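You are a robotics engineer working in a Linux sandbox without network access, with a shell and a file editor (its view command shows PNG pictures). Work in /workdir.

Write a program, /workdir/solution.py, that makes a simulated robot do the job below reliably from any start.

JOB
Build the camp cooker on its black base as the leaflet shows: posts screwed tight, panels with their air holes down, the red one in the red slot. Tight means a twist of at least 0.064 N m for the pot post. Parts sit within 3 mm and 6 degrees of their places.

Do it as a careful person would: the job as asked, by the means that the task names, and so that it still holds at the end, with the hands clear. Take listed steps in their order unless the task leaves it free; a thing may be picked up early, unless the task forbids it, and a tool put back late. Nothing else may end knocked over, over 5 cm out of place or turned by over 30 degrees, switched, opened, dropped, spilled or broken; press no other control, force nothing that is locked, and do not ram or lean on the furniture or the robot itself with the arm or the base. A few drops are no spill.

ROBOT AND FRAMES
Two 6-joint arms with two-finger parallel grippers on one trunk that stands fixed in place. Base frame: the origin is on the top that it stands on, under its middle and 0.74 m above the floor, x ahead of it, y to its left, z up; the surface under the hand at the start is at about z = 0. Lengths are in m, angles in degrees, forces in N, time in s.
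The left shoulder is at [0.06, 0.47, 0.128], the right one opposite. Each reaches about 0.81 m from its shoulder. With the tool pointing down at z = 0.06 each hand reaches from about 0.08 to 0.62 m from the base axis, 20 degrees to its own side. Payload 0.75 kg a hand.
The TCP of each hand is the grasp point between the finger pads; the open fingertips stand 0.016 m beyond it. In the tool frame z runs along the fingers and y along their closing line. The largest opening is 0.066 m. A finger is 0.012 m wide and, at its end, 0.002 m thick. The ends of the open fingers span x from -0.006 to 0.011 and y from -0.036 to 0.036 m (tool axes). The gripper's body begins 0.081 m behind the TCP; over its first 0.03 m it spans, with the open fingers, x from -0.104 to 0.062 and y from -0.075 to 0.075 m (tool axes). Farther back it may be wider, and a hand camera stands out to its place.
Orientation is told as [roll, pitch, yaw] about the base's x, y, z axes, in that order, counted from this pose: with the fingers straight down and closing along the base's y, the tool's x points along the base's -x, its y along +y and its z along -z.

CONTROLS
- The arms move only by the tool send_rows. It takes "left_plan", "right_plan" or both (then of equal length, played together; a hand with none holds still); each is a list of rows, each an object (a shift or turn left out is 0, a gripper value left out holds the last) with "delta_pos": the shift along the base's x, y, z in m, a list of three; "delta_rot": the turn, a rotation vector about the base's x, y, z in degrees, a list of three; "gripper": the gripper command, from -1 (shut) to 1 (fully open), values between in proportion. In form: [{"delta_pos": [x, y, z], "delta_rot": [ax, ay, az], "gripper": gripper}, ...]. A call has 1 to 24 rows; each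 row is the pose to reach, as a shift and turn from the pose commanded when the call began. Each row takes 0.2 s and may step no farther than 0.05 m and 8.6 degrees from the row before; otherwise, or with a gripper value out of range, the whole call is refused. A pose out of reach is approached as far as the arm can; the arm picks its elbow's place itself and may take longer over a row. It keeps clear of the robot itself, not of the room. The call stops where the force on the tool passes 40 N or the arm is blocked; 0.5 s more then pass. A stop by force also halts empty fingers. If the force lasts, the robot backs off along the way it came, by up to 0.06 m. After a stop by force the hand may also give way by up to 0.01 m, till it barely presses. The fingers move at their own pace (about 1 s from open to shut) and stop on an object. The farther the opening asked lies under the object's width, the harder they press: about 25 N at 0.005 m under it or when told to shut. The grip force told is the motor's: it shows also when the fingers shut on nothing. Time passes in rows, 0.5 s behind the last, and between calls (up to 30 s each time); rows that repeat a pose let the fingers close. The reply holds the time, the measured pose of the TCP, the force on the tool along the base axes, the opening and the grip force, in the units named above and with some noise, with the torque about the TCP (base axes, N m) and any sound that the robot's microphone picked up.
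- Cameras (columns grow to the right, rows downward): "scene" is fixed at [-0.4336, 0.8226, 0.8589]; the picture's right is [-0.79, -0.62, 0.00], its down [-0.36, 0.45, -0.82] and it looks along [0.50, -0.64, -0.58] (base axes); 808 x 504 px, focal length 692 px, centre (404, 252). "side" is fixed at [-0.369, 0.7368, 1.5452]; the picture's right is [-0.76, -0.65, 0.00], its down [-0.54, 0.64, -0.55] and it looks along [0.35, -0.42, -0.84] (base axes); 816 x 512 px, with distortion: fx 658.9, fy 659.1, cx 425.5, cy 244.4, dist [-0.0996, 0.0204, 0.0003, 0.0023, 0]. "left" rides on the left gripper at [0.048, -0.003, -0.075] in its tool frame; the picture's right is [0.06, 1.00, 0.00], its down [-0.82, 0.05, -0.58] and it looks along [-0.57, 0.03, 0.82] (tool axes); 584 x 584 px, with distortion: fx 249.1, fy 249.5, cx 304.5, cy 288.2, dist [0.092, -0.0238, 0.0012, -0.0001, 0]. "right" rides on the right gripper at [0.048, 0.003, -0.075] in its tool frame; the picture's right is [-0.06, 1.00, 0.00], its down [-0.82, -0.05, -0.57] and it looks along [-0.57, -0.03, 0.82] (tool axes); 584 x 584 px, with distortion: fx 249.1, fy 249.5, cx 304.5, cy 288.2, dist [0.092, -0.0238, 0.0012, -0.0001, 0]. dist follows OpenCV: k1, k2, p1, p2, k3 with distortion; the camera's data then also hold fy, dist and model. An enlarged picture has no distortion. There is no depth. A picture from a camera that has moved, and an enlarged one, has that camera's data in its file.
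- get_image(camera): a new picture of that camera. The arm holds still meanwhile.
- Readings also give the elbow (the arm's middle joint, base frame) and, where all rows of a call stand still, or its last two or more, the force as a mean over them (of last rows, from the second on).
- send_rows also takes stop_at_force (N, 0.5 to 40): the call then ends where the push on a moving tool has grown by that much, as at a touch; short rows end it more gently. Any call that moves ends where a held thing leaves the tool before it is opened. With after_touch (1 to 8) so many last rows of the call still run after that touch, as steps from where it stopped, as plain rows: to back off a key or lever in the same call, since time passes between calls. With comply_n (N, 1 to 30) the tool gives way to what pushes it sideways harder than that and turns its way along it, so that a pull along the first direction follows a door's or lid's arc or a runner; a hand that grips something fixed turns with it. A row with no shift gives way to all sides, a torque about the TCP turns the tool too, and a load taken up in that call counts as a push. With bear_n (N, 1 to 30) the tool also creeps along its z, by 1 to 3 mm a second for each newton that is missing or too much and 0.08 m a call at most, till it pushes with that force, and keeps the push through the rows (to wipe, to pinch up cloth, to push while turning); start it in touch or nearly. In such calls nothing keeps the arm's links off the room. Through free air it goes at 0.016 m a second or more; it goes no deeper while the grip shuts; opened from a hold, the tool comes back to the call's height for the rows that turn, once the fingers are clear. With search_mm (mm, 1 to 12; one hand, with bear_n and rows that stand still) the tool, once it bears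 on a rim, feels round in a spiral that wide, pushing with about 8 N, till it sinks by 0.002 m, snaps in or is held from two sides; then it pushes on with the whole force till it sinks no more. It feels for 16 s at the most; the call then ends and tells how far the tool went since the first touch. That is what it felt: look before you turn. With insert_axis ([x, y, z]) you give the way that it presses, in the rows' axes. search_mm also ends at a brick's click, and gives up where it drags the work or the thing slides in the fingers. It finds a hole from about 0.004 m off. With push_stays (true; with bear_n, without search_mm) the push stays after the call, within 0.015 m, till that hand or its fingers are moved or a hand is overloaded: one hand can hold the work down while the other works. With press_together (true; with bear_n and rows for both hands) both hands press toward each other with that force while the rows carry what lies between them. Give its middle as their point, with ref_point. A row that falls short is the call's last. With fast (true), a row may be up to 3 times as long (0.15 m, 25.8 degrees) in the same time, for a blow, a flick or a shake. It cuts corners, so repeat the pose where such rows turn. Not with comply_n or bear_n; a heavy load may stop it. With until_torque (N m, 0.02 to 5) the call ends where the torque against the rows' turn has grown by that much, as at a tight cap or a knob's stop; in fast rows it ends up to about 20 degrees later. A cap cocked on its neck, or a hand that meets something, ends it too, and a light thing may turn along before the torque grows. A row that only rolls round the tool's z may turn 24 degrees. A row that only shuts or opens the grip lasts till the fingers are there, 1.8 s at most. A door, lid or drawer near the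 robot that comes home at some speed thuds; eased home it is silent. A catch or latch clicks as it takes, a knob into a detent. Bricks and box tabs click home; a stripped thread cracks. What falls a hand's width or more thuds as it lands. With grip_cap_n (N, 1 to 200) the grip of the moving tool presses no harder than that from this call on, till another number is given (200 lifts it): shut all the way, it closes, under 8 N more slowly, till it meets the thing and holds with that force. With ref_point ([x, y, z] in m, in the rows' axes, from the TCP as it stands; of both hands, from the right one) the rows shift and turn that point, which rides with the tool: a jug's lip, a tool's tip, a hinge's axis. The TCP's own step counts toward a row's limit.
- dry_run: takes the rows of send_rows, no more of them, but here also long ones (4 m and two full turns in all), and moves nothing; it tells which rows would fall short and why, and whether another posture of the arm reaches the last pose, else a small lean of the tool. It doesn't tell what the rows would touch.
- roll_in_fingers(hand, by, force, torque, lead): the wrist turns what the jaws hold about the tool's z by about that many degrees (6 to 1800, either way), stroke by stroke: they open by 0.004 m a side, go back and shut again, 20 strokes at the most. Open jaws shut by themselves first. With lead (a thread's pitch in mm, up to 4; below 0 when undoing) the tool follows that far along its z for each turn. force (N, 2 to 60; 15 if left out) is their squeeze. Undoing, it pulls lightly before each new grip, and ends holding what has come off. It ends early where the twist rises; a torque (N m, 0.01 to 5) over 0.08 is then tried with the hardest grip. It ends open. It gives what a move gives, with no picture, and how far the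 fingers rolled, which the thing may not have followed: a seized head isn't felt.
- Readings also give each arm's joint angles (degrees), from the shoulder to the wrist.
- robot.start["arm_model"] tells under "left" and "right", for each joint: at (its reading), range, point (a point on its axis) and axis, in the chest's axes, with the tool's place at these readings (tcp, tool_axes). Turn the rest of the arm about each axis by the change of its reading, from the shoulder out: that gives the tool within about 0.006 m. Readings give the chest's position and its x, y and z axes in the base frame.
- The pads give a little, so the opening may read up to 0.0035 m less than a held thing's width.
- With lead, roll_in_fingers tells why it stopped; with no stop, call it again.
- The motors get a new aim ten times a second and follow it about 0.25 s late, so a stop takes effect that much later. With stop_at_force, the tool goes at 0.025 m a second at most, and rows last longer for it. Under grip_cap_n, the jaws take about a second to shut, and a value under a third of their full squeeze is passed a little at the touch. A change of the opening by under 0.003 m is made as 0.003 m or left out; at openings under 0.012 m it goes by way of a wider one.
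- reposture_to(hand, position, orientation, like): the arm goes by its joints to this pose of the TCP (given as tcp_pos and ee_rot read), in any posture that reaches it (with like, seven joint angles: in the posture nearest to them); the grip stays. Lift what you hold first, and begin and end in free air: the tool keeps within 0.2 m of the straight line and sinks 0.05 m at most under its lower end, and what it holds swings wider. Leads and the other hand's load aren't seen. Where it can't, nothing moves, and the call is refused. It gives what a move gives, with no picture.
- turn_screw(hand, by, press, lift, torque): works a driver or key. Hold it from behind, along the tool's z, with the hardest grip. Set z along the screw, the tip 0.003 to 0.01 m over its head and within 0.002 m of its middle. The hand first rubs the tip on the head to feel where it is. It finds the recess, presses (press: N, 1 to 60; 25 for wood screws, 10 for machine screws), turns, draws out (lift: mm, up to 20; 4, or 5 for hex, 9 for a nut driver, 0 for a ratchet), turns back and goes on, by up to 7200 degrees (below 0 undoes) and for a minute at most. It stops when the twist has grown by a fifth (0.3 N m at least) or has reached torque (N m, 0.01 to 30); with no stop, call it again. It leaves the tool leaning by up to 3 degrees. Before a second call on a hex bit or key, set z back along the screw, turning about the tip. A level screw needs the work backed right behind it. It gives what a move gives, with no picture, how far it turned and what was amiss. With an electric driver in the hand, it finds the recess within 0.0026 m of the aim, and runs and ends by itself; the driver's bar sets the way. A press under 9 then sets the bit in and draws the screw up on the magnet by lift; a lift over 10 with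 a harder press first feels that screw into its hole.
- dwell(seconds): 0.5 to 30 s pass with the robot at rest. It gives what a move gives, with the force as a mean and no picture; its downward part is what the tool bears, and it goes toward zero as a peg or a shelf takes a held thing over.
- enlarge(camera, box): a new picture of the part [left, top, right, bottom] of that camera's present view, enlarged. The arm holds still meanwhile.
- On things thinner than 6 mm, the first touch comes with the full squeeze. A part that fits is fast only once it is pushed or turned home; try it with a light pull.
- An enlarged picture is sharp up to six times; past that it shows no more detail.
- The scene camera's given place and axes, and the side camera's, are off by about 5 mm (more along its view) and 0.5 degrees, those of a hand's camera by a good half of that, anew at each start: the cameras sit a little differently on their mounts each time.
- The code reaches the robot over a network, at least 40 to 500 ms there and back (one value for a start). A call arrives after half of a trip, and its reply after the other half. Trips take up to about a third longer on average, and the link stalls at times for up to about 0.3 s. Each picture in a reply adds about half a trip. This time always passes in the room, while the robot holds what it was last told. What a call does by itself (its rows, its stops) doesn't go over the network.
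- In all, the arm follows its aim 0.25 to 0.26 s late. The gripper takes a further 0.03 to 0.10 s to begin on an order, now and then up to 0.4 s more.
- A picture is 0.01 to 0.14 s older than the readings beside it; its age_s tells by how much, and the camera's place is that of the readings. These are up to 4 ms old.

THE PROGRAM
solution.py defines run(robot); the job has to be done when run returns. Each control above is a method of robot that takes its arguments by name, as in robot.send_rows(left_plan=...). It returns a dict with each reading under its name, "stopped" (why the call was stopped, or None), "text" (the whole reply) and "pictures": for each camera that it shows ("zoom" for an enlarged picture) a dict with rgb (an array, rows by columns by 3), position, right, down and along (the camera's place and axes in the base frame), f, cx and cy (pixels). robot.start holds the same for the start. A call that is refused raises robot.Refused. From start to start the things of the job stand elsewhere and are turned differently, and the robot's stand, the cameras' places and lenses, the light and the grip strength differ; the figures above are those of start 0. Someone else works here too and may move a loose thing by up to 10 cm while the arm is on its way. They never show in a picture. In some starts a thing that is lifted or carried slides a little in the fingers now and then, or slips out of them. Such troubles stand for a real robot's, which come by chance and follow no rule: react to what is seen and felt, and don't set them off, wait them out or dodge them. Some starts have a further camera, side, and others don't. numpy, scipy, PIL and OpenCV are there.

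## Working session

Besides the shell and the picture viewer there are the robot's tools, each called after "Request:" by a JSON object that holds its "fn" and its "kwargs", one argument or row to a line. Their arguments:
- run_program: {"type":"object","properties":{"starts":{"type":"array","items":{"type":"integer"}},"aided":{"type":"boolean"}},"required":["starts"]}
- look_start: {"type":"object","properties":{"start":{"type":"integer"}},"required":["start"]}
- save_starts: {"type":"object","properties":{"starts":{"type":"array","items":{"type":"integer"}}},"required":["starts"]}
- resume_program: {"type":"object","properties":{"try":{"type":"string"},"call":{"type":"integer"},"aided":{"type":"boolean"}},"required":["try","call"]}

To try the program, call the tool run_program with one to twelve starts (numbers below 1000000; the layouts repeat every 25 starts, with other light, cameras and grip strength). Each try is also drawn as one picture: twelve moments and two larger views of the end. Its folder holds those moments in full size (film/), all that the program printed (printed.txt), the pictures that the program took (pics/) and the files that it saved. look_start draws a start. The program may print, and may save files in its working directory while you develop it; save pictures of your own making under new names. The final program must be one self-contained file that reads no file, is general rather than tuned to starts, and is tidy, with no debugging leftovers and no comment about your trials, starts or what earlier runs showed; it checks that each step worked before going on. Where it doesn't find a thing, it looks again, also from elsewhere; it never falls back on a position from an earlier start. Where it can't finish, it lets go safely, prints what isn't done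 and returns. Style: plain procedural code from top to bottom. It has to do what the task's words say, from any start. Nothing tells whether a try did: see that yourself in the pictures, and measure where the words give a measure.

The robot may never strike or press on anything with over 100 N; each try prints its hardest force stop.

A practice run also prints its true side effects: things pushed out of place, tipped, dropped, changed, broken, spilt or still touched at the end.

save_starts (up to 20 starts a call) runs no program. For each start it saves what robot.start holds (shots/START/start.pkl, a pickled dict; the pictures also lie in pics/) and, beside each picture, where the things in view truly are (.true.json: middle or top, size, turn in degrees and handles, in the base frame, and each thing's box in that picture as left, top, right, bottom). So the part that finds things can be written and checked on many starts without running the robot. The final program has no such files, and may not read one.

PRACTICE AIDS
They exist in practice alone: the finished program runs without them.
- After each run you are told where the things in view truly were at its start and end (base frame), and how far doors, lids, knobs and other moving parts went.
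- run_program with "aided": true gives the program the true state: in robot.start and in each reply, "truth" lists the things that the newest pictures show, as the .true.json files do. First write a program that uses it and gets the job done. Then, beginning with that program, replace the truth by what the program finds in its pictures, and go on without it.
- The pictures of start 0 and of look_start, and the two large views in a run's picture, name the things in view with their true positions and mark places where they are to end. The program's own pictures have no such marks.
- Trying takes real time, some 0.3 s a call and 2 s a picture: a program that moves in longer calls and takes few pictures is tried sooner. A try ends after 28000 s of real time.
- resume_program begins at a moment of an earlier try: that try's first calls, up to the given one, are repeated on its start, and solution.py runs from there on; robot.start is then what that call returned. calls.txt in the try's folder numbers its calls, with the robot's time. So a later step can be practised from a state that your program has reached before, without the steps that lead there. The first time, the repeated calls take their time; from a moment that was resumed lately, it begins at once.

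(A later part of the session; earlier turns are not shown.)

```bash
cd /workdir && cat src/parts.py src/30_see.py
```

```text
def lathe(name, circles, profile, cones):
    """A round part from its marked circles, its cross-section and the cones that show an outline, in millimetres."""
    edges = [circle(r * MM, z * MM, int(12 + r)) for r, z in circles]
    return shape(name, edges, profile, cones)


def ring_shape():
    edges, tabs = [circle(0.056, 0.0038, 60), circle(0.028, 0.0038, 40)], []
    for k in range(3):
        edges.append(circle(0.0037, 0.0038, 14, spin(k * 120 * DEG)[:2, 0] * STUD_RADIUS))
        tab = [line((x, -0.01, 0.022), (x, 0.01, 0.022), 6) for x in (0.0505, 0.0531)]
        tab += [line((x, y, 0.005), (x, y, 0.021), 4) for x in (0.0505, 0.0531) for y in (-0.01, 0.01)]
        place = spin((60 + k * 120) * DEG)
        edges.append(moved(place, np.concatenate(tab)))
        tabs.append(apply(place, [(x, y, z) for x in (0.0506, 0.053) for y in (-0.0099, 0.0099) for z in (0, 0.0219)]))
    return shape("ring", edges, [(28.1, 3.7), (55.9, 3.7)], hulls=tabs)


def panel_shape(name, height):
    """A panel in its xz plane, the air holes near its lower edge."""
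    outline = np.array([(-38, 14), (-38, height - 5), (-33, height), (33, height), (38, height - 5), (38, 14)]) * MM
    edges = []
    for y in (-0.0011, 0.0011):
        edges += [line((a[0], y, a[1]), (b[0], y, b[1]), int(norm(a - b) / 0.004) + 1) for a, b in zip(outline, outline[1:])]
        edges += [moved(frame(turn([90 * DEG, 0, 0]), (x * MM, y, 0.0215)), circle(0.004, 0, 10)) for x in (-24, -8, 8, 24)]
    edges += [line((x, -0.0007, z), (x, 0.0007, z), 3) for x, z in np.r_[outline[1:-1], [(-0.038, 0), (0.038, 0)]]]
    corners = np.r_[outline, [(-0.038, 0), (0.038, 0)]] * 0.998
    return shape(name, edges, hulls=[[(x, y, z) for x, z in corners for y in (-0.001, 0.001)]])


POST = lathe("post", [(7.35, 0), (7.35, 69.5), (1.8, 82.7)],
             [(0, 0), (7.25, 0), (7.25, 69.4), (2.9, 69.4), (2.9, 79.5), (1.7, 82.6), (0, 82.6)],
             [((7.35, 0), (7.35, 69.5)), ((3, 69.5), (3, 79.5))])
PAN = lathe("pan", [(33.6, 2.4), (33.6, 16), (32.3, 16), (32.3, 2.4)],
            [(0, 2.3), (33.5, 2.3), (33.5, 15.9), (32.4, 15.9), (32.4, 2.3)], [((33.6, 2.4), (33.6, 16))])
STOVE = lathe("stove", [(29.2, 5.5), (29.2, 25.3), (23.5, 43.8), (19.1, 39)],
              [(0, 0), (25, 0), (29.1, 5.5), (29.1, 25.3), (28, 31), (22, 41), (22.5, 43.5), (21.9, 43.5), (19.4, 38.9), (0, 38.9)],
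              [((29.2, 5.5), (29.2, 25.3))])
COVER = lathe("cover", [(18.5, 1.9), (6, 1.9), (5.35, 17)],
              [(0, 0), (18.4, 0), (18.4, 1.8), (5.9, 1.8), (5.9, 16), (0, 16)], [((6, 1.9), (6, 16))])
RING = ring_shape()
TALL_PANEL = panel_shape("tall panel", 85)
RED_PANEL = panel_shape("red panel", 45)
POT = lathe("pot", [(41, 1), (41, 70), (39.5, 70), (39.5, 2)],
            [(0, 1.9), (40.9, 0.9), (40.9, 69.9), (39.6, 69.9), (39.6, 1.9)], [((41, 1), (41, 70))])
LID = lathe("lid", [(43, 10), (8.5, 13.5), (7.8, 30)],
            [(0, 0), (38, 0), (38, 8), (42.9, 8), (42.9, 9.9), (8.4, 13.4), (8.4, 29), (0, 29)], [((8.5, 13.5), (8.5, 29))])
# ---------------------------------------------------------------- shapes
# An edge sample is a row: point (3), direction (3), and which side is brighter (+1, -1, or 0 for either).


def line(start, end, count, bright=0):
    start, end = np.array(start, float), np.array(end, float)
    points = start + (end - start) * ((np.arange(count) + 0.5) / count)[:, None]
    return np.c_[points, np.tile(unit(end - start), (count, 1)), np.full(count, bright)]


def circle(radius, z, count, centre=(0, 0), bright=0):
    a = 2 * np.pi * (np.arange(count) + 0.5) / count
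    return np.c_[centre[0] + radius * np.cos(a), centre[1] + radius * np.sin(a), np.full(count, z),
                 -np.sin(a), np.cos(a), np.zeros(count), np.full(count, bright)]


def moved(pose, edges):
    return np.c_[apply(pose, edges[:, :3]), edges[:, 3:6] @ pose[:3, :3].T, edges[:, 6]]


def flanks(low, high, eye, count):
    """The two outline lines of a cone, given by (radius, z) at its ends, as seen from the eye."""
    radius_at_eye = low[0] + (high[0] - low[0]) * (eye[2] - low[1]) / (high[1] - low[1])
    cosine = radius_at_eye / (np.hypot(eye[0], eye[1]) + 1e-9)
    if abs(cosine) >= 0.97:
        return np.zeros((0, 7))
    angles = bearing(eye) + np.array([1, -1]) * np.arccos(cosine)
    return np.concatenate([line(*[(r * np.cos(a), r * np.sin(a), z) for r, z in (low, high)], count) for a in angles])


def behind_hull(planes, points, eye):
    """Which points a convex solid hides from the eye."""
    height, rate = points @ planes[:, :3].T + planes[:, 3], (eye - points) @ planes[:, :3].T
    crossing = -height / np.where(np.abs(rate) < 1e-12, 1e-12, rate)
    enters = np.where(rate < 0, crossing, 0).max(1)
    leaves = np.where(rate >= 0, crossing, 1).min(1)
    return np.maximum(enters, 0.004) < leaves


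def behind_lathe(profile, points, eye):
    """Which points a surface of revolution, given as (radius, z) corners, hides from the eye."""
    ray = eye - points
    hidden = np.zeros(len(points), bool)
    for (r0, z0), (r1, z1) in zip(profile[:-1], profile[1:]):
        if abs(z1 - z0) < 1e-9:
            t = (z0 - points[:, 2]) / (ray[:, 2] + 1e-12)
            radius = norm(points[:, :2] + t[:, None] * ray[:, :2], axis=1)
            hidden |= (t > 0.004) & (t < 1) & (radius > min(r0, r1)) & (radius < max(r0, r1))
            continue
        slope = (r1 - r0) / (z1 - z0)
        radius, growth = r0 + slope * (points[:, 2] - z0), slope * ray[:, 2]
        a = (ray[:, :2] ** 2).sum(1) - growth ** 2 + 1e-15
        b = (points[:, :2] * ray[:, :2]).sum(1) - radius * growth
        square = b * b - a * ((points[:, :2] ** 2).sum(1) - radius ** 2)
        for side in (1, -1):
            t = (-b + side * np.sqrt(np.abs(square))) / a
            z = points[:, 2] + t * ray[:, 2]
            hidden |= (square > 1e-13) & (t > 0.004) & (t < 1) & (z > min(z0, z1)) & (z < max(z0, z1))
    return hidden


def shape(name, edges, profile=(), cones=(), hulls=()):
    """A thing's marked edges, the cones whose outline shows, and the solids that hide what lies behind."""
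    return SimpleNamespace(name=name, edges=np.concatenate(edges), profile=np.array(profile) * MM,
                           cones=np.array(cones) * MM, hulls=[np.unique(ConvexHull(h).equations.round(7), axis=0) for h in hulls])


def hidden_by(thing, pose, points, eye):
    points, eye = apply(inv(pose), points), apply(inv(pose), eye)
    hidden = behind_lathe(thing.profile, points, eye)
    for planes in thing.hulls:
        hidden |= behind_hull(planes, points, eye)
    return hidden


def own_edges(thing, eye):
    """The edge samples of a thing that show from an eye given in the thing's frame."""
    outline = [flanks(low, high, eye, max(3, int((high[1] - low[1]) / 0.003))) for low, high in thing.cones]
    edges = np.concatenate([thing.edges] + outline)
    return edges[~hidden_by(thing, np.eye(4), edges[:, :3], eye)]


def finger_shape(side):
    """One finger, its pad at y = 0."""
    def at(*corners):
        return np.array(corners) * [MM, side * MM, MM]
    edges = [line(*at((7.5, 0.22, 16.63), (-1.0, 0.18, 16.59)), 10, -side),
             line(*at((8.29, 3.12, 16), (17.0, 21.3, -26.7)), 15, side),
             line(*at((-1.54, 0.18, 16.59), (-25.16, 6.82, -47.8)), 18, -side)]
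    wedge = at((11.5, -1, 17.5), (-2.5, -1, 17.5), (11.5, 4, 17.5), (-2.5, 4, 17.5),
               (26, 2, -45), (-29, 2, -55), (22, 30, -42), (-29, 30, -55))
    root = at((29, 2, -45), (29, 38, -45), (36, 2, -56), (36, 38, -56), (-29, 2, -50), (-29, 38, -50),
              (25, 2, -80), (25, 60, -80), (-29, 2, -80), (-29, 60, -80))
    return shape("finger", edges, hulls=[wedge, root])


def base_shape():
    """The base, its red slot toward -x: the bright tops of the slots, the pan's seat and the studs."""
    edges = [circle(0.03400, 0.0149, 48, bright=-1), circle(0.03685, 0.0149, 48, bright=1)]
    for k in range(6):
        slot = [line((x, -0.037, 0.022), (x, 0.037, 0.022), 14, bright)
                for x, bright in ((0.07234, -1), (0.07463, 1), (0.08139, -1), (0.08362, 1))]
        if k != 3:
            slot += [line((0.074, side * y, 0.022), (0.083, side * y, 0.022), 3, side * bright)
                     for y, bright in ((0.04057, 1), (0.04186, -1)) for side in (1, -1)]
        edges.append(moved(spin(k * 60 * DEG), np.concatenate(slot)))
    edges += [circle(0.002, 0.019, 8, spin(k * 120 * DEG)[:2, 0] * STUD_RADIUS, 1) for k in range(3)]
    return shape("base", edges)


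STUD_RADIUS = 0.047
SLOT_RADIUS = 0.078
PLATE = 0.011
FINGERS = {side: finger_shape(side) for side in (1, -1)}
BASE = base_shape()

#PARTS

# ---------------------------------------------------------------- seeing


def pixels(view, points):
    """Picture coordinates of points given in the camera's frame."""
    depth = np.maximum(points[..., 2], 1e-3)
    x, y = points[..., 0] / depth, points[..., 1] / depth
    if view.dist is not None:
        k1, k2, p1, p2, k3 = view.dist
        r = np.minimum(x * x + y * y, 3.0)
        grow = 1 + r * (k1 + r * (k2 + r * k3))
        x, y = x * grow + 2 * p1 * x * y + p2 * (r + 2 * x * x), y * grow + p1 * (r + 2 * y * y) + 2 * p2 * x * y
    return np.stack([view.fx * x + view.cx, view.fy * y + view.cy], -1)


def in_picture(view, spots, margin=4):
    return np.all((spots > margin) & (spots < np.array(view.image.shape[1::-1]) - 1 - margin), axis=-1)


def sample(image, spots, border=cv2.BORDER_CONSTANT):
    spots = np.clip(spots, -9999, 9999).astype(np.float32)
    return cv2.remap(image, spots[..., 0], spots[..., 1], cv2.INTER_LINEAR, borderMode=border)


def make_view(arm, picture):
    exact = solve_joints(arm, reported_camera(picture) @ inv(arm.mount), arm.joints, nominal=True)
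    arm.joints = arm.joints if exact is None else exact
    view = SimpleNamespace(
        arm=arm, joints=arm.joints.copy(), opening=arm.opening, slopes={},
        image=cv2.GaussianBlur(picture["rgb"].astype(np.float32), (0, 0), 0.7), dist=picture.get("dist"),
        fx=picture["f"], fy=picture.get("fy", picture["f"]), cx=picture["cx"] - 0.5, cy=picture["cy"] - 0.5)
    place_view(view)
    return view


def place_view(view):
    view.tool = true_tool(view.arm, view.joints)
    view.camera = view.tool @ true_mount(view.arm)


def look(arm, points=None, margin=12):
    """A picture from the hand's camera, enlarged round the points if they are given."""
    if points is not None:
        spots = pixels(arm.lens, apply(inv(true_tool(arm) @ true_mount(arm)), points))
        size = arm.lens.image.shape[0]
        low, high = np.clip(spots.min(0) - margin, 0, size), np.clip(spots.max(0) + margin, 0, size)
        half = max((high - low).max() / 2, size / 11)
        if half < 0.45 * size:
            centre = np.clip((low + high) / 2, half, size - half)
            box = np.r_[centre - half, centre + half].tolist()
            return make_view(arm, cell.robot.enlarge(camera=arm.hand, box=box)["pictures"]["zoom"])
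    return make_view(arm, cell.robot.get_image(camera=arm.hand)["pictures"][arm.hand])


def in_the_way(view, points, thing, pose):
    """Which world points on a thing at this pose are hidden by the fingers or by the other parts."""
    others = [(FINGERS[side], view.tool @ shift(y=side * view.opening / 2)) for side in (1, -1)]
    for part in cell.parts:
        place = pose_of(part)
        if place is not None and (part.thing is not thing or norm(place[:3, 3] - pose[:3, 3]) > 0.025):
            others.append((part.thing, place))
    hidden = np.zeros(len(points), bool)
    for other, place in others:
        hidden |= hidden_by(other, place, points, view.camera[:3, 3])
    return hidden


def pose_of(part):
    """A part's pose in the world, whether it lies loose, is held or sits on the base; None if it is not known."""
    if part.pose is None or part.carrier is None:
        return part.pose
    return (cell.base if part.carrier == "base" else true_tool(getattr(cell, part.carrier))) @ part.pose


def showing(view, thing, pose):
    """The edge samples of a thing at this pose that the view should show."""
    edges = own_edges(thing, apply(inv(pose), view.camera[:3, 3]))
    points = apply(pose, edges[:, :3])
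    seen = in_picture(view, pixels(view, apply(inv(view.camera), points)))
    if thing.name != "finger":
        seen &= ~in_the_way(view, points, thing, pose)
    return edges[seen]


def edge_spots(view, poses, edges):
    """Places and normals in the picture of edge samples, for one pose or a stack of poses."""
    to_camera = inv(view.camera) @ poses
    axes = np.swapaxes(to_camera[..., :3, :3], -1, -2)
    points = edges[:, :3] @ axes + to_camera[..., None, :3, 3]
    spots = pixels(view, points)
    along = unit(pixels(view, points + 1e-4 * edges[:, 3:6] @ axes) - spots)
    return spots, np.stack([along[..., 1], -along[..., 0]], -1)


def nearest_edges(view, spots, normals, bright, reach):
    """How far along each normal the picture has an edge; NaN where it has none."""
    steps = np.arange(-reach - 1, reach + 1.01, 0.5)
    across = spots[:, None] + steps[:, None] * normals[:, None]
    along = (normals[:, ::-1] * [-1.5, 1.5])[:, None]
    profile = sum(sample(view.image, across + k * along, cv2.BORDER_REPLICATE) for k in (-1, 0, 1)) / 3
    change, steps = profile[:, 2:] - profile[:, :-2], steps[1:-1]
    strength = np.sqrt((change ** 2).mean(2)) * (bright[:, None] * change.mean(2) >= 0)
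    before, here, after = strength[:, :-2], strength[:, 1:-1], strength[:, 2:]
    merit = ((here >= after) & (here > before) & (here > 2.5)) * np.sqrt(here) * np.exp(-1.4 * (steps[1:-1] / reach) ** 2)
    best = np.arange(len(spots)), merit.argmax(1)
    refined = 0.25 * (before[best] - after[best]) / np.minimum(before[best] - 2 * here[best] + after[best], -1e-6)
    return np.where(merit[best] > 0, steps[1:-1][best[1]] + refined, np.nan)


def fit_pose(views, thing, pose, doubt, reaches=(8, 5, 3, 2), prior=None, pivot=np.eye(4)):
    """Draws a thing's edges onto those in the views. doubt is the spread round the prior, in the pivot's axes."""
    anchor, back = (pose if prior is None else prior) @ pivot, inv(pivot)
    x, information = untwist(inv(anchor) @ pose @ pivot), np.diag(doubt ** -2.0)
    misses, expected = np.zeros(0), 0
    for reach in reaches:
        pose, matches, expected = anchor @ twist(x) @ back, [], 0
        for view in views:
            edges = showing(view, thing, pose)
            expected += len(edges)
            if len(edges):
                spots, normals = edge_spots(view, pose, edges)
                offsets = nearest_edges(view, spots, normals, edges[:, 6], reach)
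                found = np.isfinite(offsets)
                matches.append((view, edges[found, :3], (spots + offsets[:, None] * normals)[found], normals[found]))
        if sum(len(match[1]) for match in matches) < 6:
            return SimpleNamespace(pose=pose, share=0.0, count=0, covariance=np.diag(doubt ** 2))

        def errors(y):
            trial = anchor @ twist(y) @ back
            return np.concatenate([((pixels(view, apply(inv(view.camera) @ trial, points)) - goals) * normals).sum(1)
                                   for view, points, goals, normals in matches])
        misses, slopes = jacobian(errors, x)
        step = np.zeros(6)
        for scale in np.geomspace(reach, max(0.5, reach / 6), 6):
            weights = 1 / (1 + ((misses + slopes @ step) / scale) ** 2) ** 2
            information = slopes.T @ (slopes * weights[:, None]) + np.diag(doubt ** -2.0)
            step = -np.linalg.solve(information, slopes.T @ (weights * misses) + x / doubt ** 2)
        x, misses = x + step, misses + slopes @ step
    count = int((np.abs(misses) < 0.6 * reaches[-1]).sum())
    return SimpleNamespace(pose=anchor @ twist(x) @ back, share=count / expected, count=count, covariance=inv(information))


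def slope_map(view, blur):
    """Per pixel, the colour slope of the channel that changes most, levelled off toward length one."""
    if blur not in view.slopes:
        image = cv2.GaussianBlur(view.image, (0, 0), blur)
        dx, dy = cv2.Sobel(image, cv2.CV_32F, 1, 0) * blur / 8, cv2.Sobel(image, cv2.CV_32F, 0, 1) * blur / 8
        channel = (dx * dx + dy * dy).argmax(2)[..., None]
        slope = np.dstack([np.take_along_axis(d, channel, 2) for d in (dx, dy)])
        view.slopes[blur] = slope / (norm(slope, axis=2, keepdims=True) + 5)
    return view.slopes[blur]


def agreement(view, poses, edges, blur):
    """For each of a stack of poses, how well the picture's slopes cross the edges (0 to 1)."""
    spots, normals = edge_spots(view, poses, edges)
    slopes = sample(slope_map(view, blur), spots)
    crossing = (slopes * normals).sum(-1)
    either = np.abs(crossing) - np.abs((slopes * normals[..., ::-1] * [1, -1]).sum(-1))
    return np.where(edges[:, 6] == 0, either, crossing * edges[:, 6]).mean(-1)


def search_pose(views, thing, pose, span, blur=1.5, tries=2000, pivot=np.eye(4)):
    """The pose within the span, in the pivot's axes, whose edges agree best with the views."""
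    shown = [(view, showing(view, thing, pose)) for view in views]
    shown = [(view, moved(inv(pivot), edges[::len(edges) // 130 + 1])) for view, edges in shown if len(edges)]
    dice = np.random.default_rng(0)
    trials = np.r_[np.zeros((1, 6)), dice.uniform(-1, 1, (tries, 6)) * span]
    for scatter in (0.2, 0.12, 0.07, 0.04, 0.02, 0.0):
        poses = np.tile(np.eye(4), (len(trials), 1, 1))
        poses[:, :3, :3], poses[:, :3, 3] = Rotation.from_rotvec(trials[:, 3:]).as_matrix(), trials[:, :3]
        merit = sum((len(edges) * agreement(view, pose @ pivot @ poses, edges, blur) for view, edges in shown),
                    np.zeros(len(trials)))
        best = trials[np.argsort(-merit, kind="stable")[:15]]
        trials = np.r_[best, np.repeat(best, 30, 0) + dice.normal(size=(450, 6)) * span * scatter]
    return pose @ pivot @ twist(best[0]) @ inv(pivot)
```

```bash
cd /workdir && cat src/40_cal.py src/50_plan.py src/60_move.py
```

```text
# ---------------------------------------------------------------- calibration


def recalibrate(arm):
    """Fits the arm's unknowns to its sightings of the base and of its own fingers; the first arm also places the base."""
    def base_at(x):
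        return cell.base @ shift(*x[24:26]) @ spin(x[26]) if len(x) > 24 else cell.base

    def errors(x):
        mount, base = true_mount(arm, x[:24]), base_at(x)
        parts = [x[:24] / arm.doubt, untwist(inv(arm.mount_seen.pose) @ arm.mount @ inv(mount)) @ arm.mount_seen.weight]
        for seen in arm.sightings:
            camera = true_tool(arm, seen.joints, x[:24], seen.torques) @ mount
            miss = untwist(inv(seen.base) @ inv(camera) @ base) @ seen.weight
            parts.append(miss / (1 + miss @ miss / 60) ** 0.25 if len(arm.sightings) > 4 else miss)
        return np.concatenate(parts)
    x = np.r_[arm.unknowns, np.zeros(3 if arm.sightings and not cell.anchored else 0)]
    for _ in range(15):
        values, slopes = jacobian(errors, x)
        step = np.linalg.lstsq(slopes, values, rcond=None)[0]
        x = x - step
        if np.abs(step).max() < 1e-4:
            break
    arm.unknowns, cell.base = x[:24], base_at(x)


def weight_of(fit, floor):
    return np.linalg.cholesky(inv(fit.covariance + np.diag(floor ** 2)))


def calibrate_mount(arm):
    """Finds how the camera sits on the hand from the fingers at two openings."""
    views = []
    for width in (0.03, WIDEST):
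        set_opening(arm, width)
        set_opening(arm, width)
        view = look(arm, apply(true_tool(arm), [(0, y, z) for y in (-0.04, 0.04) for z in (-0.015, 0.03)]))
        view.camera = arm.mount
        edges = [moved(shift(y=side * width / 2), FINGERS[side].edges) for side in (1, -1)]
        views.append((view, shape("finger", edges)))
    pose, doubt = np.eye(4), spread(3, 0.25)
    for view, fingers in views:
        if view is views[0][0]:
            pose = search_pose([view], fingers, pose, spread(8, 6, 9, 0, 0, 0), blur=3)
        fit = fit_pose([view], fingers, pose, doubt, prior=np.eye(4))
        pose = fit.pose
        if fit.share > 0.6:
            arm.mount_seen = SimpleNamespace(pose=fit.pose, weight=weight_of(fit, spread(0.15, 0.02)))
    if arm.mount_seen is None:
        raise Trouble("the %s camera does not show its fingers" % arm.hand)
    recalibrate(arm)


def top_view(view, centre, z, half, step=MM):
    """The picture as it would look from straight above on the plane at height z; rows run along x."""
    offsets = np.arange(-half, half + step / 2, step)
    x, y = np.meshgrid(centre[0] + offsets, centre[1] + offsets, indexing="ij")
    points = np.stack([x, y, np.full_like(x, z)], -1)
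    return sample(view.image, pixels(view, apply(inv(view.camera), points))), points


def find_base(view):
    """The base anywhere under the camera, as this view's uncalibrated place has it; None if it is not there."""
    image, points = top_view(view, view.tool[:2, 3], MAT + 0.02, 0.3)
    ridges = cv2.morphologyEx(image.max(2), cv2.MORPH_TOPHAT, np.ones((7, 7), np.uint8))
    ridges = cv2.GaussianBlur(ridges / (ridges + 25), (0, 0), 1.5)
    candidates = []
    for angle in np.arange(-30, 30, 3) * DEG:
        pattern = np.zeros((201, 201), np.float32)
        marks = np.round(apply(spin(angle), BASE.edges[:, :3]) / MM).astype(int) + 100
        pattern[marks[:, 0], marks[:, 1]] = 1
        match = cv2.matchTemplate(ridges, cv2.GaussianBlur(pattern, (0, 0), 2.5), cv2.TM_CCOEFF)
        _, merit, _, (column, row) = cv2.minMaxLoc(match)
        candidates.append((merit, angle, row + 100, column + 100))
    _, angle, row, column = max(candidates)
    pose = shift(*points[row, column, :2], MAT) @ spin(angle)
    pose = search_pose([view], BASE, pose, spread(8, 8, 16, 8, 8, 4), tries=6000)
    redness = []
    for k in range(6):
        slot = apply(pose @ spin(k * 60 * DEG), line((-SLOT_RADIUS, -0.03, 0.02), (-SLOT_RADIUS, 0.03, 0.02), 20)[:, :3])
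        colour = sample(view.image, pixels(view, apply(inv(view.camera), slot))[None])[0].mean(0)
        redness.append((colour[0] - colour[1]) / (colour[0] + 20))
    pose = pose @ spin(np.argmax(redness) * 60 * DEG)
    fit = fit_pose([view], BASE, pose, spread(10, 4), reaches=(4, 3, 2, 2))
    return fit if fit.share > 0.6 and fit.count > 150 and max(redness) > 0.25 else None


def note_sighting(view, fit):
    arm = view.arm
    arm.sightings.append(SimpleNamespace(joints=view.joints, torques=weight_torques(arm, view.joints),
                                         base=inv(view.camera) @ fit.pose, weight=weight_of(fit, spread(0.12, 0.04))))
    recalibrate(arm)
    place_view(view)


def base_outline():
    return apply(cell.base, circle(0.092, 0.02, 12)[:, :3])


def viewpoint(target, heading, distance, lean=0.0, bank=0.0):
    """A hand pose from which the target shows in the middle of the picture's free half."""
    pose = hand_pose((0, 0, 0), heading, lean, bank)
    return shift(*(target - apply(pose, [0.048 - 0.1 * distance, 0, distance - 0.075]))) @ pose


def within_reach(arm, pose, pivot, elbow=32):
    """The pose, swung about the pivot toward the shoulder or away from it as little as the arm needs."""
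    axis = np.cross([0, 0, 1], unit((pivot - arm.shoulder) * [1, 1, 0]))
    for angle in sorted(range(-50, 31, 2), key=abs):
        swung = shift(*pivot) @ frame(turn(axis * angle * DEG)) @ shift(*-pivot) @ pose
        if posture(arm, swung, elbow) is not None:
            return swung
    raise Trouble("the %s hand cannot reach %s" % (arm.hand, pivot.round(3)))


def locate_base(arm):
    """Looks for the base from above, and sets the world frame by it if that is not yet done."""
    side = np.sign(arm.shoulder[1])
    first = np.array([0.33, 0.0, MAT]) if cell.base is None else cell.base[:3, 3]
    for offset in ((0, 0), (0.03, 0.08 * side), (-0.06, 0), (0.06, 0), (0, -0.08 * side), (0, 0.18 * side)):
        target = first + np.r_[offset, 0]
        travel(arm, within_reach(arm, viewpoint(target, bearing(target - arm.shoulder), 0.32), target))
        view = look(arm)
        fit = find_base(view)
        if fit is not None:
            if cell.base is None:
                middle = apply(fit.pose, [0, 0, 0.02])
                cell.base = shift(middle[0], middle[1], MAT) @ spin(bearing(fit.pose[:3, 0]))
            return note_sighting(view, fit)
    raise Trouble("the base was not found")


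def calibrate_arm(arm):
    """Sights the base from several postures to learn where the hand really is."""
    if cell.anchored:
        arm.doubt[:6] = spread(15, 15, 4, 0.8, 0.8, 1.5)
    calibrate_mount(arm)
    locate_base(arm)
    side = np.sign(arm.shoulder[1])
    for heading, distance, lean, bank in ((0, 0.2, 10, 0), (60, 0.22, 0, 10), (120, 0.24, 0, 15), (30, 0.32, 40, 0),
                                          (-30, 0.3, 40, 0), (-60, 0.22, 5, -10), (-120, 0.24, 0, -15)):
        centre = apply(cell.base, [0, 0, 0.02])
        pose = viewpoint(centre, bearing(centre - arm.shoulder) + side * heading * DEG, distance, lean * DEG, side * bank * DEG)
        travel(arm, within_reach(arm, pose, centre))
        view = look(arm, base_outline(), margin=25 if len(arm.sightings) < 4 else 8)
        guess = search_pose([view], BASE, cell.base, spread(14, 14, 10, 3, 3, 3) / len(arm.sightings) ** 0.5, blur=2, tries=4000)
        fit = fit_pose([view], BASE, guess, spread(10, 4), reaches=(5, 3, 2, 2))
        if fit.share > 0.6:
            note_sighting(view, fit)
    if len(arm.sightings) < 5:
        raise Trouble("the %s camera saw too little of the base" % arm.hand)
    cell.anchored = True


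def park(arm):
    side = np.sign(arm.shoulder[1])
    here = true_tool(arm)
    travel(arm, hand_pose((0.30, 0.36 * side, max(0.2, min(here[2, 3], 0.26))), -side * 30 * DEG))


def begin(robot):
    cell.robot, cell.base, cell.anchored, cell.parts = robot, None, False, []
    cell.left, cell.right = cell.arms = [new_arm(robot.start, hand) for hand in ("left", "right")]
    take_reading(robot.start)
    for arm in cell.arms:
        arm.lens = make_view(arm, robot.start["pictures"][arm.hand])


# ---------------------------------------------------------------- grips


def pinch(point, heading=0.0, lean=0.0, across=0.003):
    """The tool's pose that has the middle of its pads, so far across them, on the point (millimetres, degrees)."""
    return hand_pose(np.array(point) * MM, heading * DEG, lean * DEG) @ shift(-across, 0, -PINCH)


def handling(thing, turns, grips, width, clear, squeeze, entry, footprint):
    """How a kind of part is handled.

    turns: in how many turns about its axis it looks the same. grips: (tool pose, cost) in its frame.
    width, clear: the opening that holds it and the one that passes round it. squeeze: the grip's force.
    entry: how far above its seat it first meets it. footprint: upright bars (end, end, radius, top) that enclose it.
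    """
    vars(thing).update(turns=turns, grips=grips, width=width * MM, clear=clear * MM, squeeze=squeeze, entry=entry * MM,
                       footprint=[(np.r_[a, top] * MM, np.r_[b, top] * MM, r * MM) for a, b, r, top in footprint])


def disc(radius, top):
    return (0, 0), (0, 0), radius, top


def leaning(point, leans, per_degree=0.06):
    return [(pinch(point, 0, lean), per_degree * abs(lean)) for lean in leans]


def wall_grips(radius, z, azimuths, leans=(0,)):
    return [(spin(azimuth * DEG) @ pinch((radius, 0, z), heading, lean), 0.08 * abs(lean))
            for azimuth in azimuths for heading in (90, -90) for lean in leans]


PINCH = 0.010
handling(POST, 24, [(pinch((0, 0, 54), across=0), 0)] + leaning((0, 0, 56), (10, 16, 22, 30)), 14.5, 36, 200, 8,
         [disc(7.5, 70), disc(3, 83)])
handling(PAN, 72, wall_grips(33, 11.5, [0], (-5, 0, 5)), 1.3, 18, 200, 4, [disc(34, 16)])
handling(STOVE, 24, leaning((0, 0, 23), (-18, -12, 0, 12, 18)), 58, 66, 12, 14, [disc(29.5, 45)])
handling(COVER, 24, leaning((0, 0, 11), (0, 10, 20)), 12, 26, 200, 6, [disc(18.5, 2), disc(6, 17)])
handling(RING, 3, wall_grips(51.8, 13.5, [60], (-12, 0, 12)), 2.6, 18, 200, 13.5,
         [disc(56, 4)] + [(*apply(spin(k * DEG), [(52, -9, 0), (52, 9, 0)])[:, :2], 1.5, 22) for k in (60, 180, 300)])
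handling(TALL_PANEL, 2, leaning((0, 0, 77), (-30, -20, -10, 0, 10, 20, 30)), 2.2, 20, 200, 11, [((-37, 0), (37, 0), 1.2, 85)])
handling(RED_PANEL, 2, leaning((0, 0, 42), (0,)), 2.2, 20, 200, 11, [((-37, 0), (37, 0), 1.2, 45)])
handling(POT, 1, wall_grips(40.3, 58, range(-120, 121, 30), (-12, 0, 12)), 1.5, 20, 200, 19,
         [disc(41, 70), ((-41, 0), (-67, 0), 3, 60)])
handling(LID, 24, leaning((0, 0, 23), (0, 15, 25, 35)), 17, 36, 200, 8, [disc(43, 12), disc(8.5, 30)])
BASE.footprint = [(np.array([0, 0, 0.011]), np.array([0, 0, 0.011]), 0.1)] + [
    (*apply(spin(k * 60 * DEG), [(SLOT_RADIUS, -0.037, 0.022), (SLOT_RADIUS, 0.037, 0.022)]), 0.006) for k in range(6)]


def hand_points(opening):
    """Points all over the fingers and the gripper's body, in the tool's frame."""
    levels = np.array([(16.6, -1.5, 9, 2), (0, -7, 12, 8), (-20, -15, 17, 19), (-40, -23, 22, 27), (-48, -26, 30, 28),
                       (-60, -29, 33, 29)]) * MM
    points = []
    for z in np.linspace(levels[-1, 0], levels[0, 0], 14):
        low, high, thick = (np.interp(-z, -levels[:, 0], levels[:, k]) for k in (1, 2, 3))
        points += [(x, side * (opening / 2 + y), z) for x in np.linspace(low, high, 7) for y in np.linspace(0, thick, 4)
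                   for side in (1, -1)]
    body = [(x, y, z) for x in np.linspace(-0.104, 0.08, 8) for y in np.linspace(-0.075, 0.075, 6) for z in (-0.081, -0.14)]
    return np.array(points + body)


def obstacles(but=None):
    """The upright bars that enclose the known parts, the held one and this one left out."""
    placed = [(part.thing, pose_of(part)) for part in cell.parts
              if part is not but and part.pose is not None and part.carrier in (None, "base")]
    placed.append((BASE, cell.base))
    return [(apply(pose, a), apply(pose, b), r) for thing, pose in placed for a, b, r in thing.footprint]


def clearances(points, bars):
    """How near the points come to the robot's trunk and to each bar."""
    rooms = [norm(points[:, :2], axis=1).min() - TRUNK]
    for a, b, radius in bars:
        along, offsets = (b - a)[:2], points[:, :2] - a[:2]
        offsets = offsets - np.clip(offsets @ along / (along @ along + 1e-12), 0, 1)[:, None] * along
        rooms.append(np.maximum(np.hypot(*offsets.T) - radius, points[:, 2] - max(a[2], b[2])).min())
    return np.array(rooms)


def awkwardness(arm, tool, points, bars):
    """A cost of working at this pose: a stretched arm, little room, a far-turned wrist."""
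    wrist = apply(tool, [0, 0, -0.2]) + [0, 0, 0.035] - arm.shoulder
    stretch = max(0.0, norm(wrist) - 0.572) / 0.01
    if stretch > 3.5:
        return np.inf
    crowding = np.exp(np.minimum(-clearances(apply(tool, points), bars) / 0.004, 4)).sum()
    return stretch ** 2 + 12 * crowding + abs(wrap(bearing(-tool[:3, 0]) - bearing(wrist))) / np.pi


def best_turn(arm, thing, pose, grip, points, bars):
    """Among the turns in which the thing looks the same, the pose that suits the grip best, and its cost."""
    bars = [bar for bar in bars if norm((bar[0] - pose[:3, 3])[:2]) < 0.16 + bar[2]]
    poses = [pose @ spin(2 * np.pi * k / thing.turns) for k in range(thing.turns)]
    costs = [awkwardness(arm, option @ grip, points, bars) for option in poses]
    for k in np.argsort(costs)[:12]:
        if costs[k] < np.inf and all(posture(arm, shift(z=z) @ poses[k] @ grip) is not None for z in (0, 0.035)):
            return poses[k], costs[k]
    return pose, np.inf


def plan_move(part, seat, arms):
    """The arm and grip that take the part from where it is to the seat (base frame), or None."""
    thing, bars, plans = part.thing, obstacles(but=part), []
    taking, leaving = hand_points(thing.clear), hand_points(min(thing.width + 0.008, WIDEST))
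    for arm in arms:
        for grip, cost in thing.grips:
            start, first = best_turn(arm, thing, pose_of(part), grip, taking, bars)
            if first < np.inf:
                end, second = best_turn(arm, thing, cell.base @ seat, grip, leaving, bars)
                plans.append(SimpleNamespace(arm=arm, grip=grip, start=start, seat=inv(cell.base) @ end, cost=cost + first + second))
    return min((plan for plan in plans if plan.cost < np.inf), key=lambda plan: plan.cost, default=None)


# ---------------------------------------------------------------- taking and putting


def sight(arm, thing, pose, span, doubt, pivot=np.eye(4)):
    """Looks closely at a thing that should be near this pose."""
    view = look(arm, apply(pose, thing.edges[:, :3]), margin=12)
    return fit_pose([view], thing, search_pose([view], thing, pose, span, 3, pivot=pivot), doubt, pivot=pivot)


def sight_base(arm):
    """Notes where the base is now; it slides a little when it is worked on."""
    view = look(arm, base_outline(), margin=4)
    guess = search_pose([view], BASE, cell.base, spread(4, 4, 0.5, 0, 0, 3), blur=2, tries=800)
    fit = fit_pose([view], BASE, guess, spread(2, 2, 1, 0.3, 0.3, 1), reaches=(5, 3, 2, 2))
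    if fit.share > 0.5 and fit.count > 25:
        cell.base = shift(*fit.pose[:3, 3]) @ spin(bearing(fit.pose[:3, 0]))
    return fit.share > 0.5 and fit.count > 25


def sight_held(arm, part):
    """Notes how the part sits in the fingers."""
    pivot = inv(part.pose) @ shift(0.003, 0, PINCH)
    fit = sight(arm, part.thing, pose_of(part), spread(2, 1, 3, 5, 5, 2), spread(2, 1, 2, 4, 4, 2), pivot)
    if fit.share > 0.4:
        part.pose = inv(true_tool(arm)) @ fit.pose
    return fit.share > 0.4


def aloft(arm, tool):
    """The pose raised till the hand and what it holds pass over everything."""
    points = [apply(part.pose, part.thing.edges[:, :3]) for part in cell.parts if part.carrier == arm.hand]
    points = apply(tool, np.concatenate(points + [[(0, 0, TIP)]]))
    lowest = points[points[:, 2].argmin()]
    rise = max(0.0, max(max(a[2], b[2]) for a, b, _ in obstacles()) + 0.02 - lowest[2])
    raised = shift(z=rise) @ tool
    return raised if posture(arm, raised) is not None else within_reach(arm, raised, lowest + [0, 0, rise], elbow=22)


def carry(arm, goal):
    """Goes up, across and down to the goal."""
    here = true_tool(arm)
    if norm(gap(here, goal)[:2]) < 0.015 and norm(gap(here, goal)[3:]) < 20 * DEG:
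        return travel(arm, goal)
    stops = [stop for stop, end in ((aloft(arm, here), here), (aloft(arm, goal), goal)) if stop[2, 3] > end[2, 3] + 0.003]
    travel(arm, *stops, goal)


def take(plan, part):
    """Grips the part and lifts it clear."""
    arm, thing = plan.arm, part.thing
    set_opening(arm, thing.clear)
    carry(arm, shift(z=0.035) @ plan.start @ plan.grip)
    fit = sight(arm, thing, plan.start, spread(7, 7, 3, 4, 4, 4 * (thing.turns < 6)), spread(5, 5, 3, 4, 4, 4 if thing.turns < 6 else 0.01))
    if fit.share < 0.4:
        raise Trouble("the %s is not where it was" % thing.name)
    part.pose, part.carrier = fit.pose, None
    goal = fit.pose @ plan.grip
    creep(arm, goal @ shift(z=-0.022))
    creep(arm, goal, learn=0.5)
    settle(arm, goal, (0, 0, PINCH))
    note("before shut", arm, goal, (0, 0, PINCH))
    tool = true_tool(arm)
    set_opening(arm, 0, grip_cap_n=thing.squeeze)
    note("shut", arm, goal, (0, 0, PINCH))
    part.pose, part.carrier = inv(tool) @ fit.pose, arm.hand
    creep(arm, shift(z=0.03) @ goal, pace=0.008)
    sight_held(arm, part)


def put(plan, part):
    """Sets the held part into its seat and lets it go."""
    arm, thing = plan.arm, part.thing

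    def goal(height):
        return shift(z=height) @ cell.base @ plan.seat @ inv(part.pose)
    carry(arm, goal(thing.entry + 0.018))
    for attempt in range(5):
        sight_base(arm)
        sight_held(arm, part)
        foot = part.pose[:3, 3]
        creep(arm, goal(thing.entry + 0.006), learn=0.6)
        note("above", arm, goal(0), foot)
        settle(arm, goal(thing.entry + 0.006), foot, 1.5 * MM, 2)
        note("settled", arm, goal(0), foot)
        creep(arm, goal(-0.004), learn=0)
        note("down", arm, goal(0), foot)
        sight_held(arm, part)
        note("seen", arm, goal(0), foot)
        if (pose_of(part) - cell.base @ plan.seat)[2, 3] < 0.45 * thing.entry:
            break
        creep(arm, goal(thing.entry + 0.012))
    else:
        raise Trouble("the %s did not go into its seat" % thing.name)
    release(arm, part)


def release(arm, part):
    """Takes the push off, opens the fingers and draws them away."""
    here = true_tool(arm)
    creep(arm, shift(z=0.001) @ here, learn=0)
    part.pose, part.carrier = inv(cell.base) @ pose_of(part), "base"
    set_opening(arm, min(WIDEST, part.thing.width + 0.011))
    note("opened", arm, here, (0, 0, PINCH))
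    creep(arm, shift(z=0.035) @ here, pace=0.008)


def check_seat(arm, part, seat):
    """Sights the part on the base; tells how far it is from its seat, as a shift and a turn."""
    thing = part.thing
    sight_base(arm)
    fit = sight(arm, thing, pose_of(part), spread(3, 3, 3, 3, 3, 3 * (thing.turns < 6)), spread(3, 3, 3, 4, 4, 4 if thing.turns < 6 else 0.01))
    part.pose = inv(cell.base) @ fit.pose
    return gap(seat, part.pose)


def screw(arm, part):
    """Screws a post that stands on its stud down, stroke by stroke, till the twist rises."""
    set_opening(arm, 0.028)
    axis = pose_of(part)[:3, 3]
    carry(arm, hand_pose(axis + [0, 0, 0.105], bearing(axis - arm.shoulder)))
    check_seat(arm, part, part.pose)
    for stroke in range(9):
        if stroke:
            set_opening(arm, 0.028)
        roll(arm, -STROKE / 2 - arm.joints[5] * arm.clockwise)
        sight_base(arm)
        axis = pose_of(part)[:3, 3]
        grip = righted(frame(true_tool(arm)[:3, :3], (axis[0], axis[1], MAT + PLATE + 0.066)), (0, 0, -1))
        if not stroke:
            creep(arm, grip)
        settle(arm, grip, (0, 0, PINCH), 1.5 * MM, 2)
        note("stroke", arm, grip, (0, 0, PINCH))
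        set_opening(arm, 0, grip_cap_n=200)
        if not roll(arm, STROKE, until_torque=0.08):
            break
    note("tight", arm, grip, (0, 0, PINCH))
    if arm.joints[5] * arm.clockwise > STROKE / 2 - 15 * DEG:
        set_opening(arm, 0.028)
        roll(arm, -90 * DEG)
        set_opening(arm, 0)
    roll(arm, 20 * DEG, 4 * DEG, until_torque=0.14)
    note("home", arm, grip, (0, 0, PINCH))
    set_opening(arm, 0.028)
    creep(arm, shift(z=0.04) @ righted(true_tool(arm), (0, 0, -1)), pace=0.008)


STROKE = 310 * DEG


def note(*_):
    pass
```

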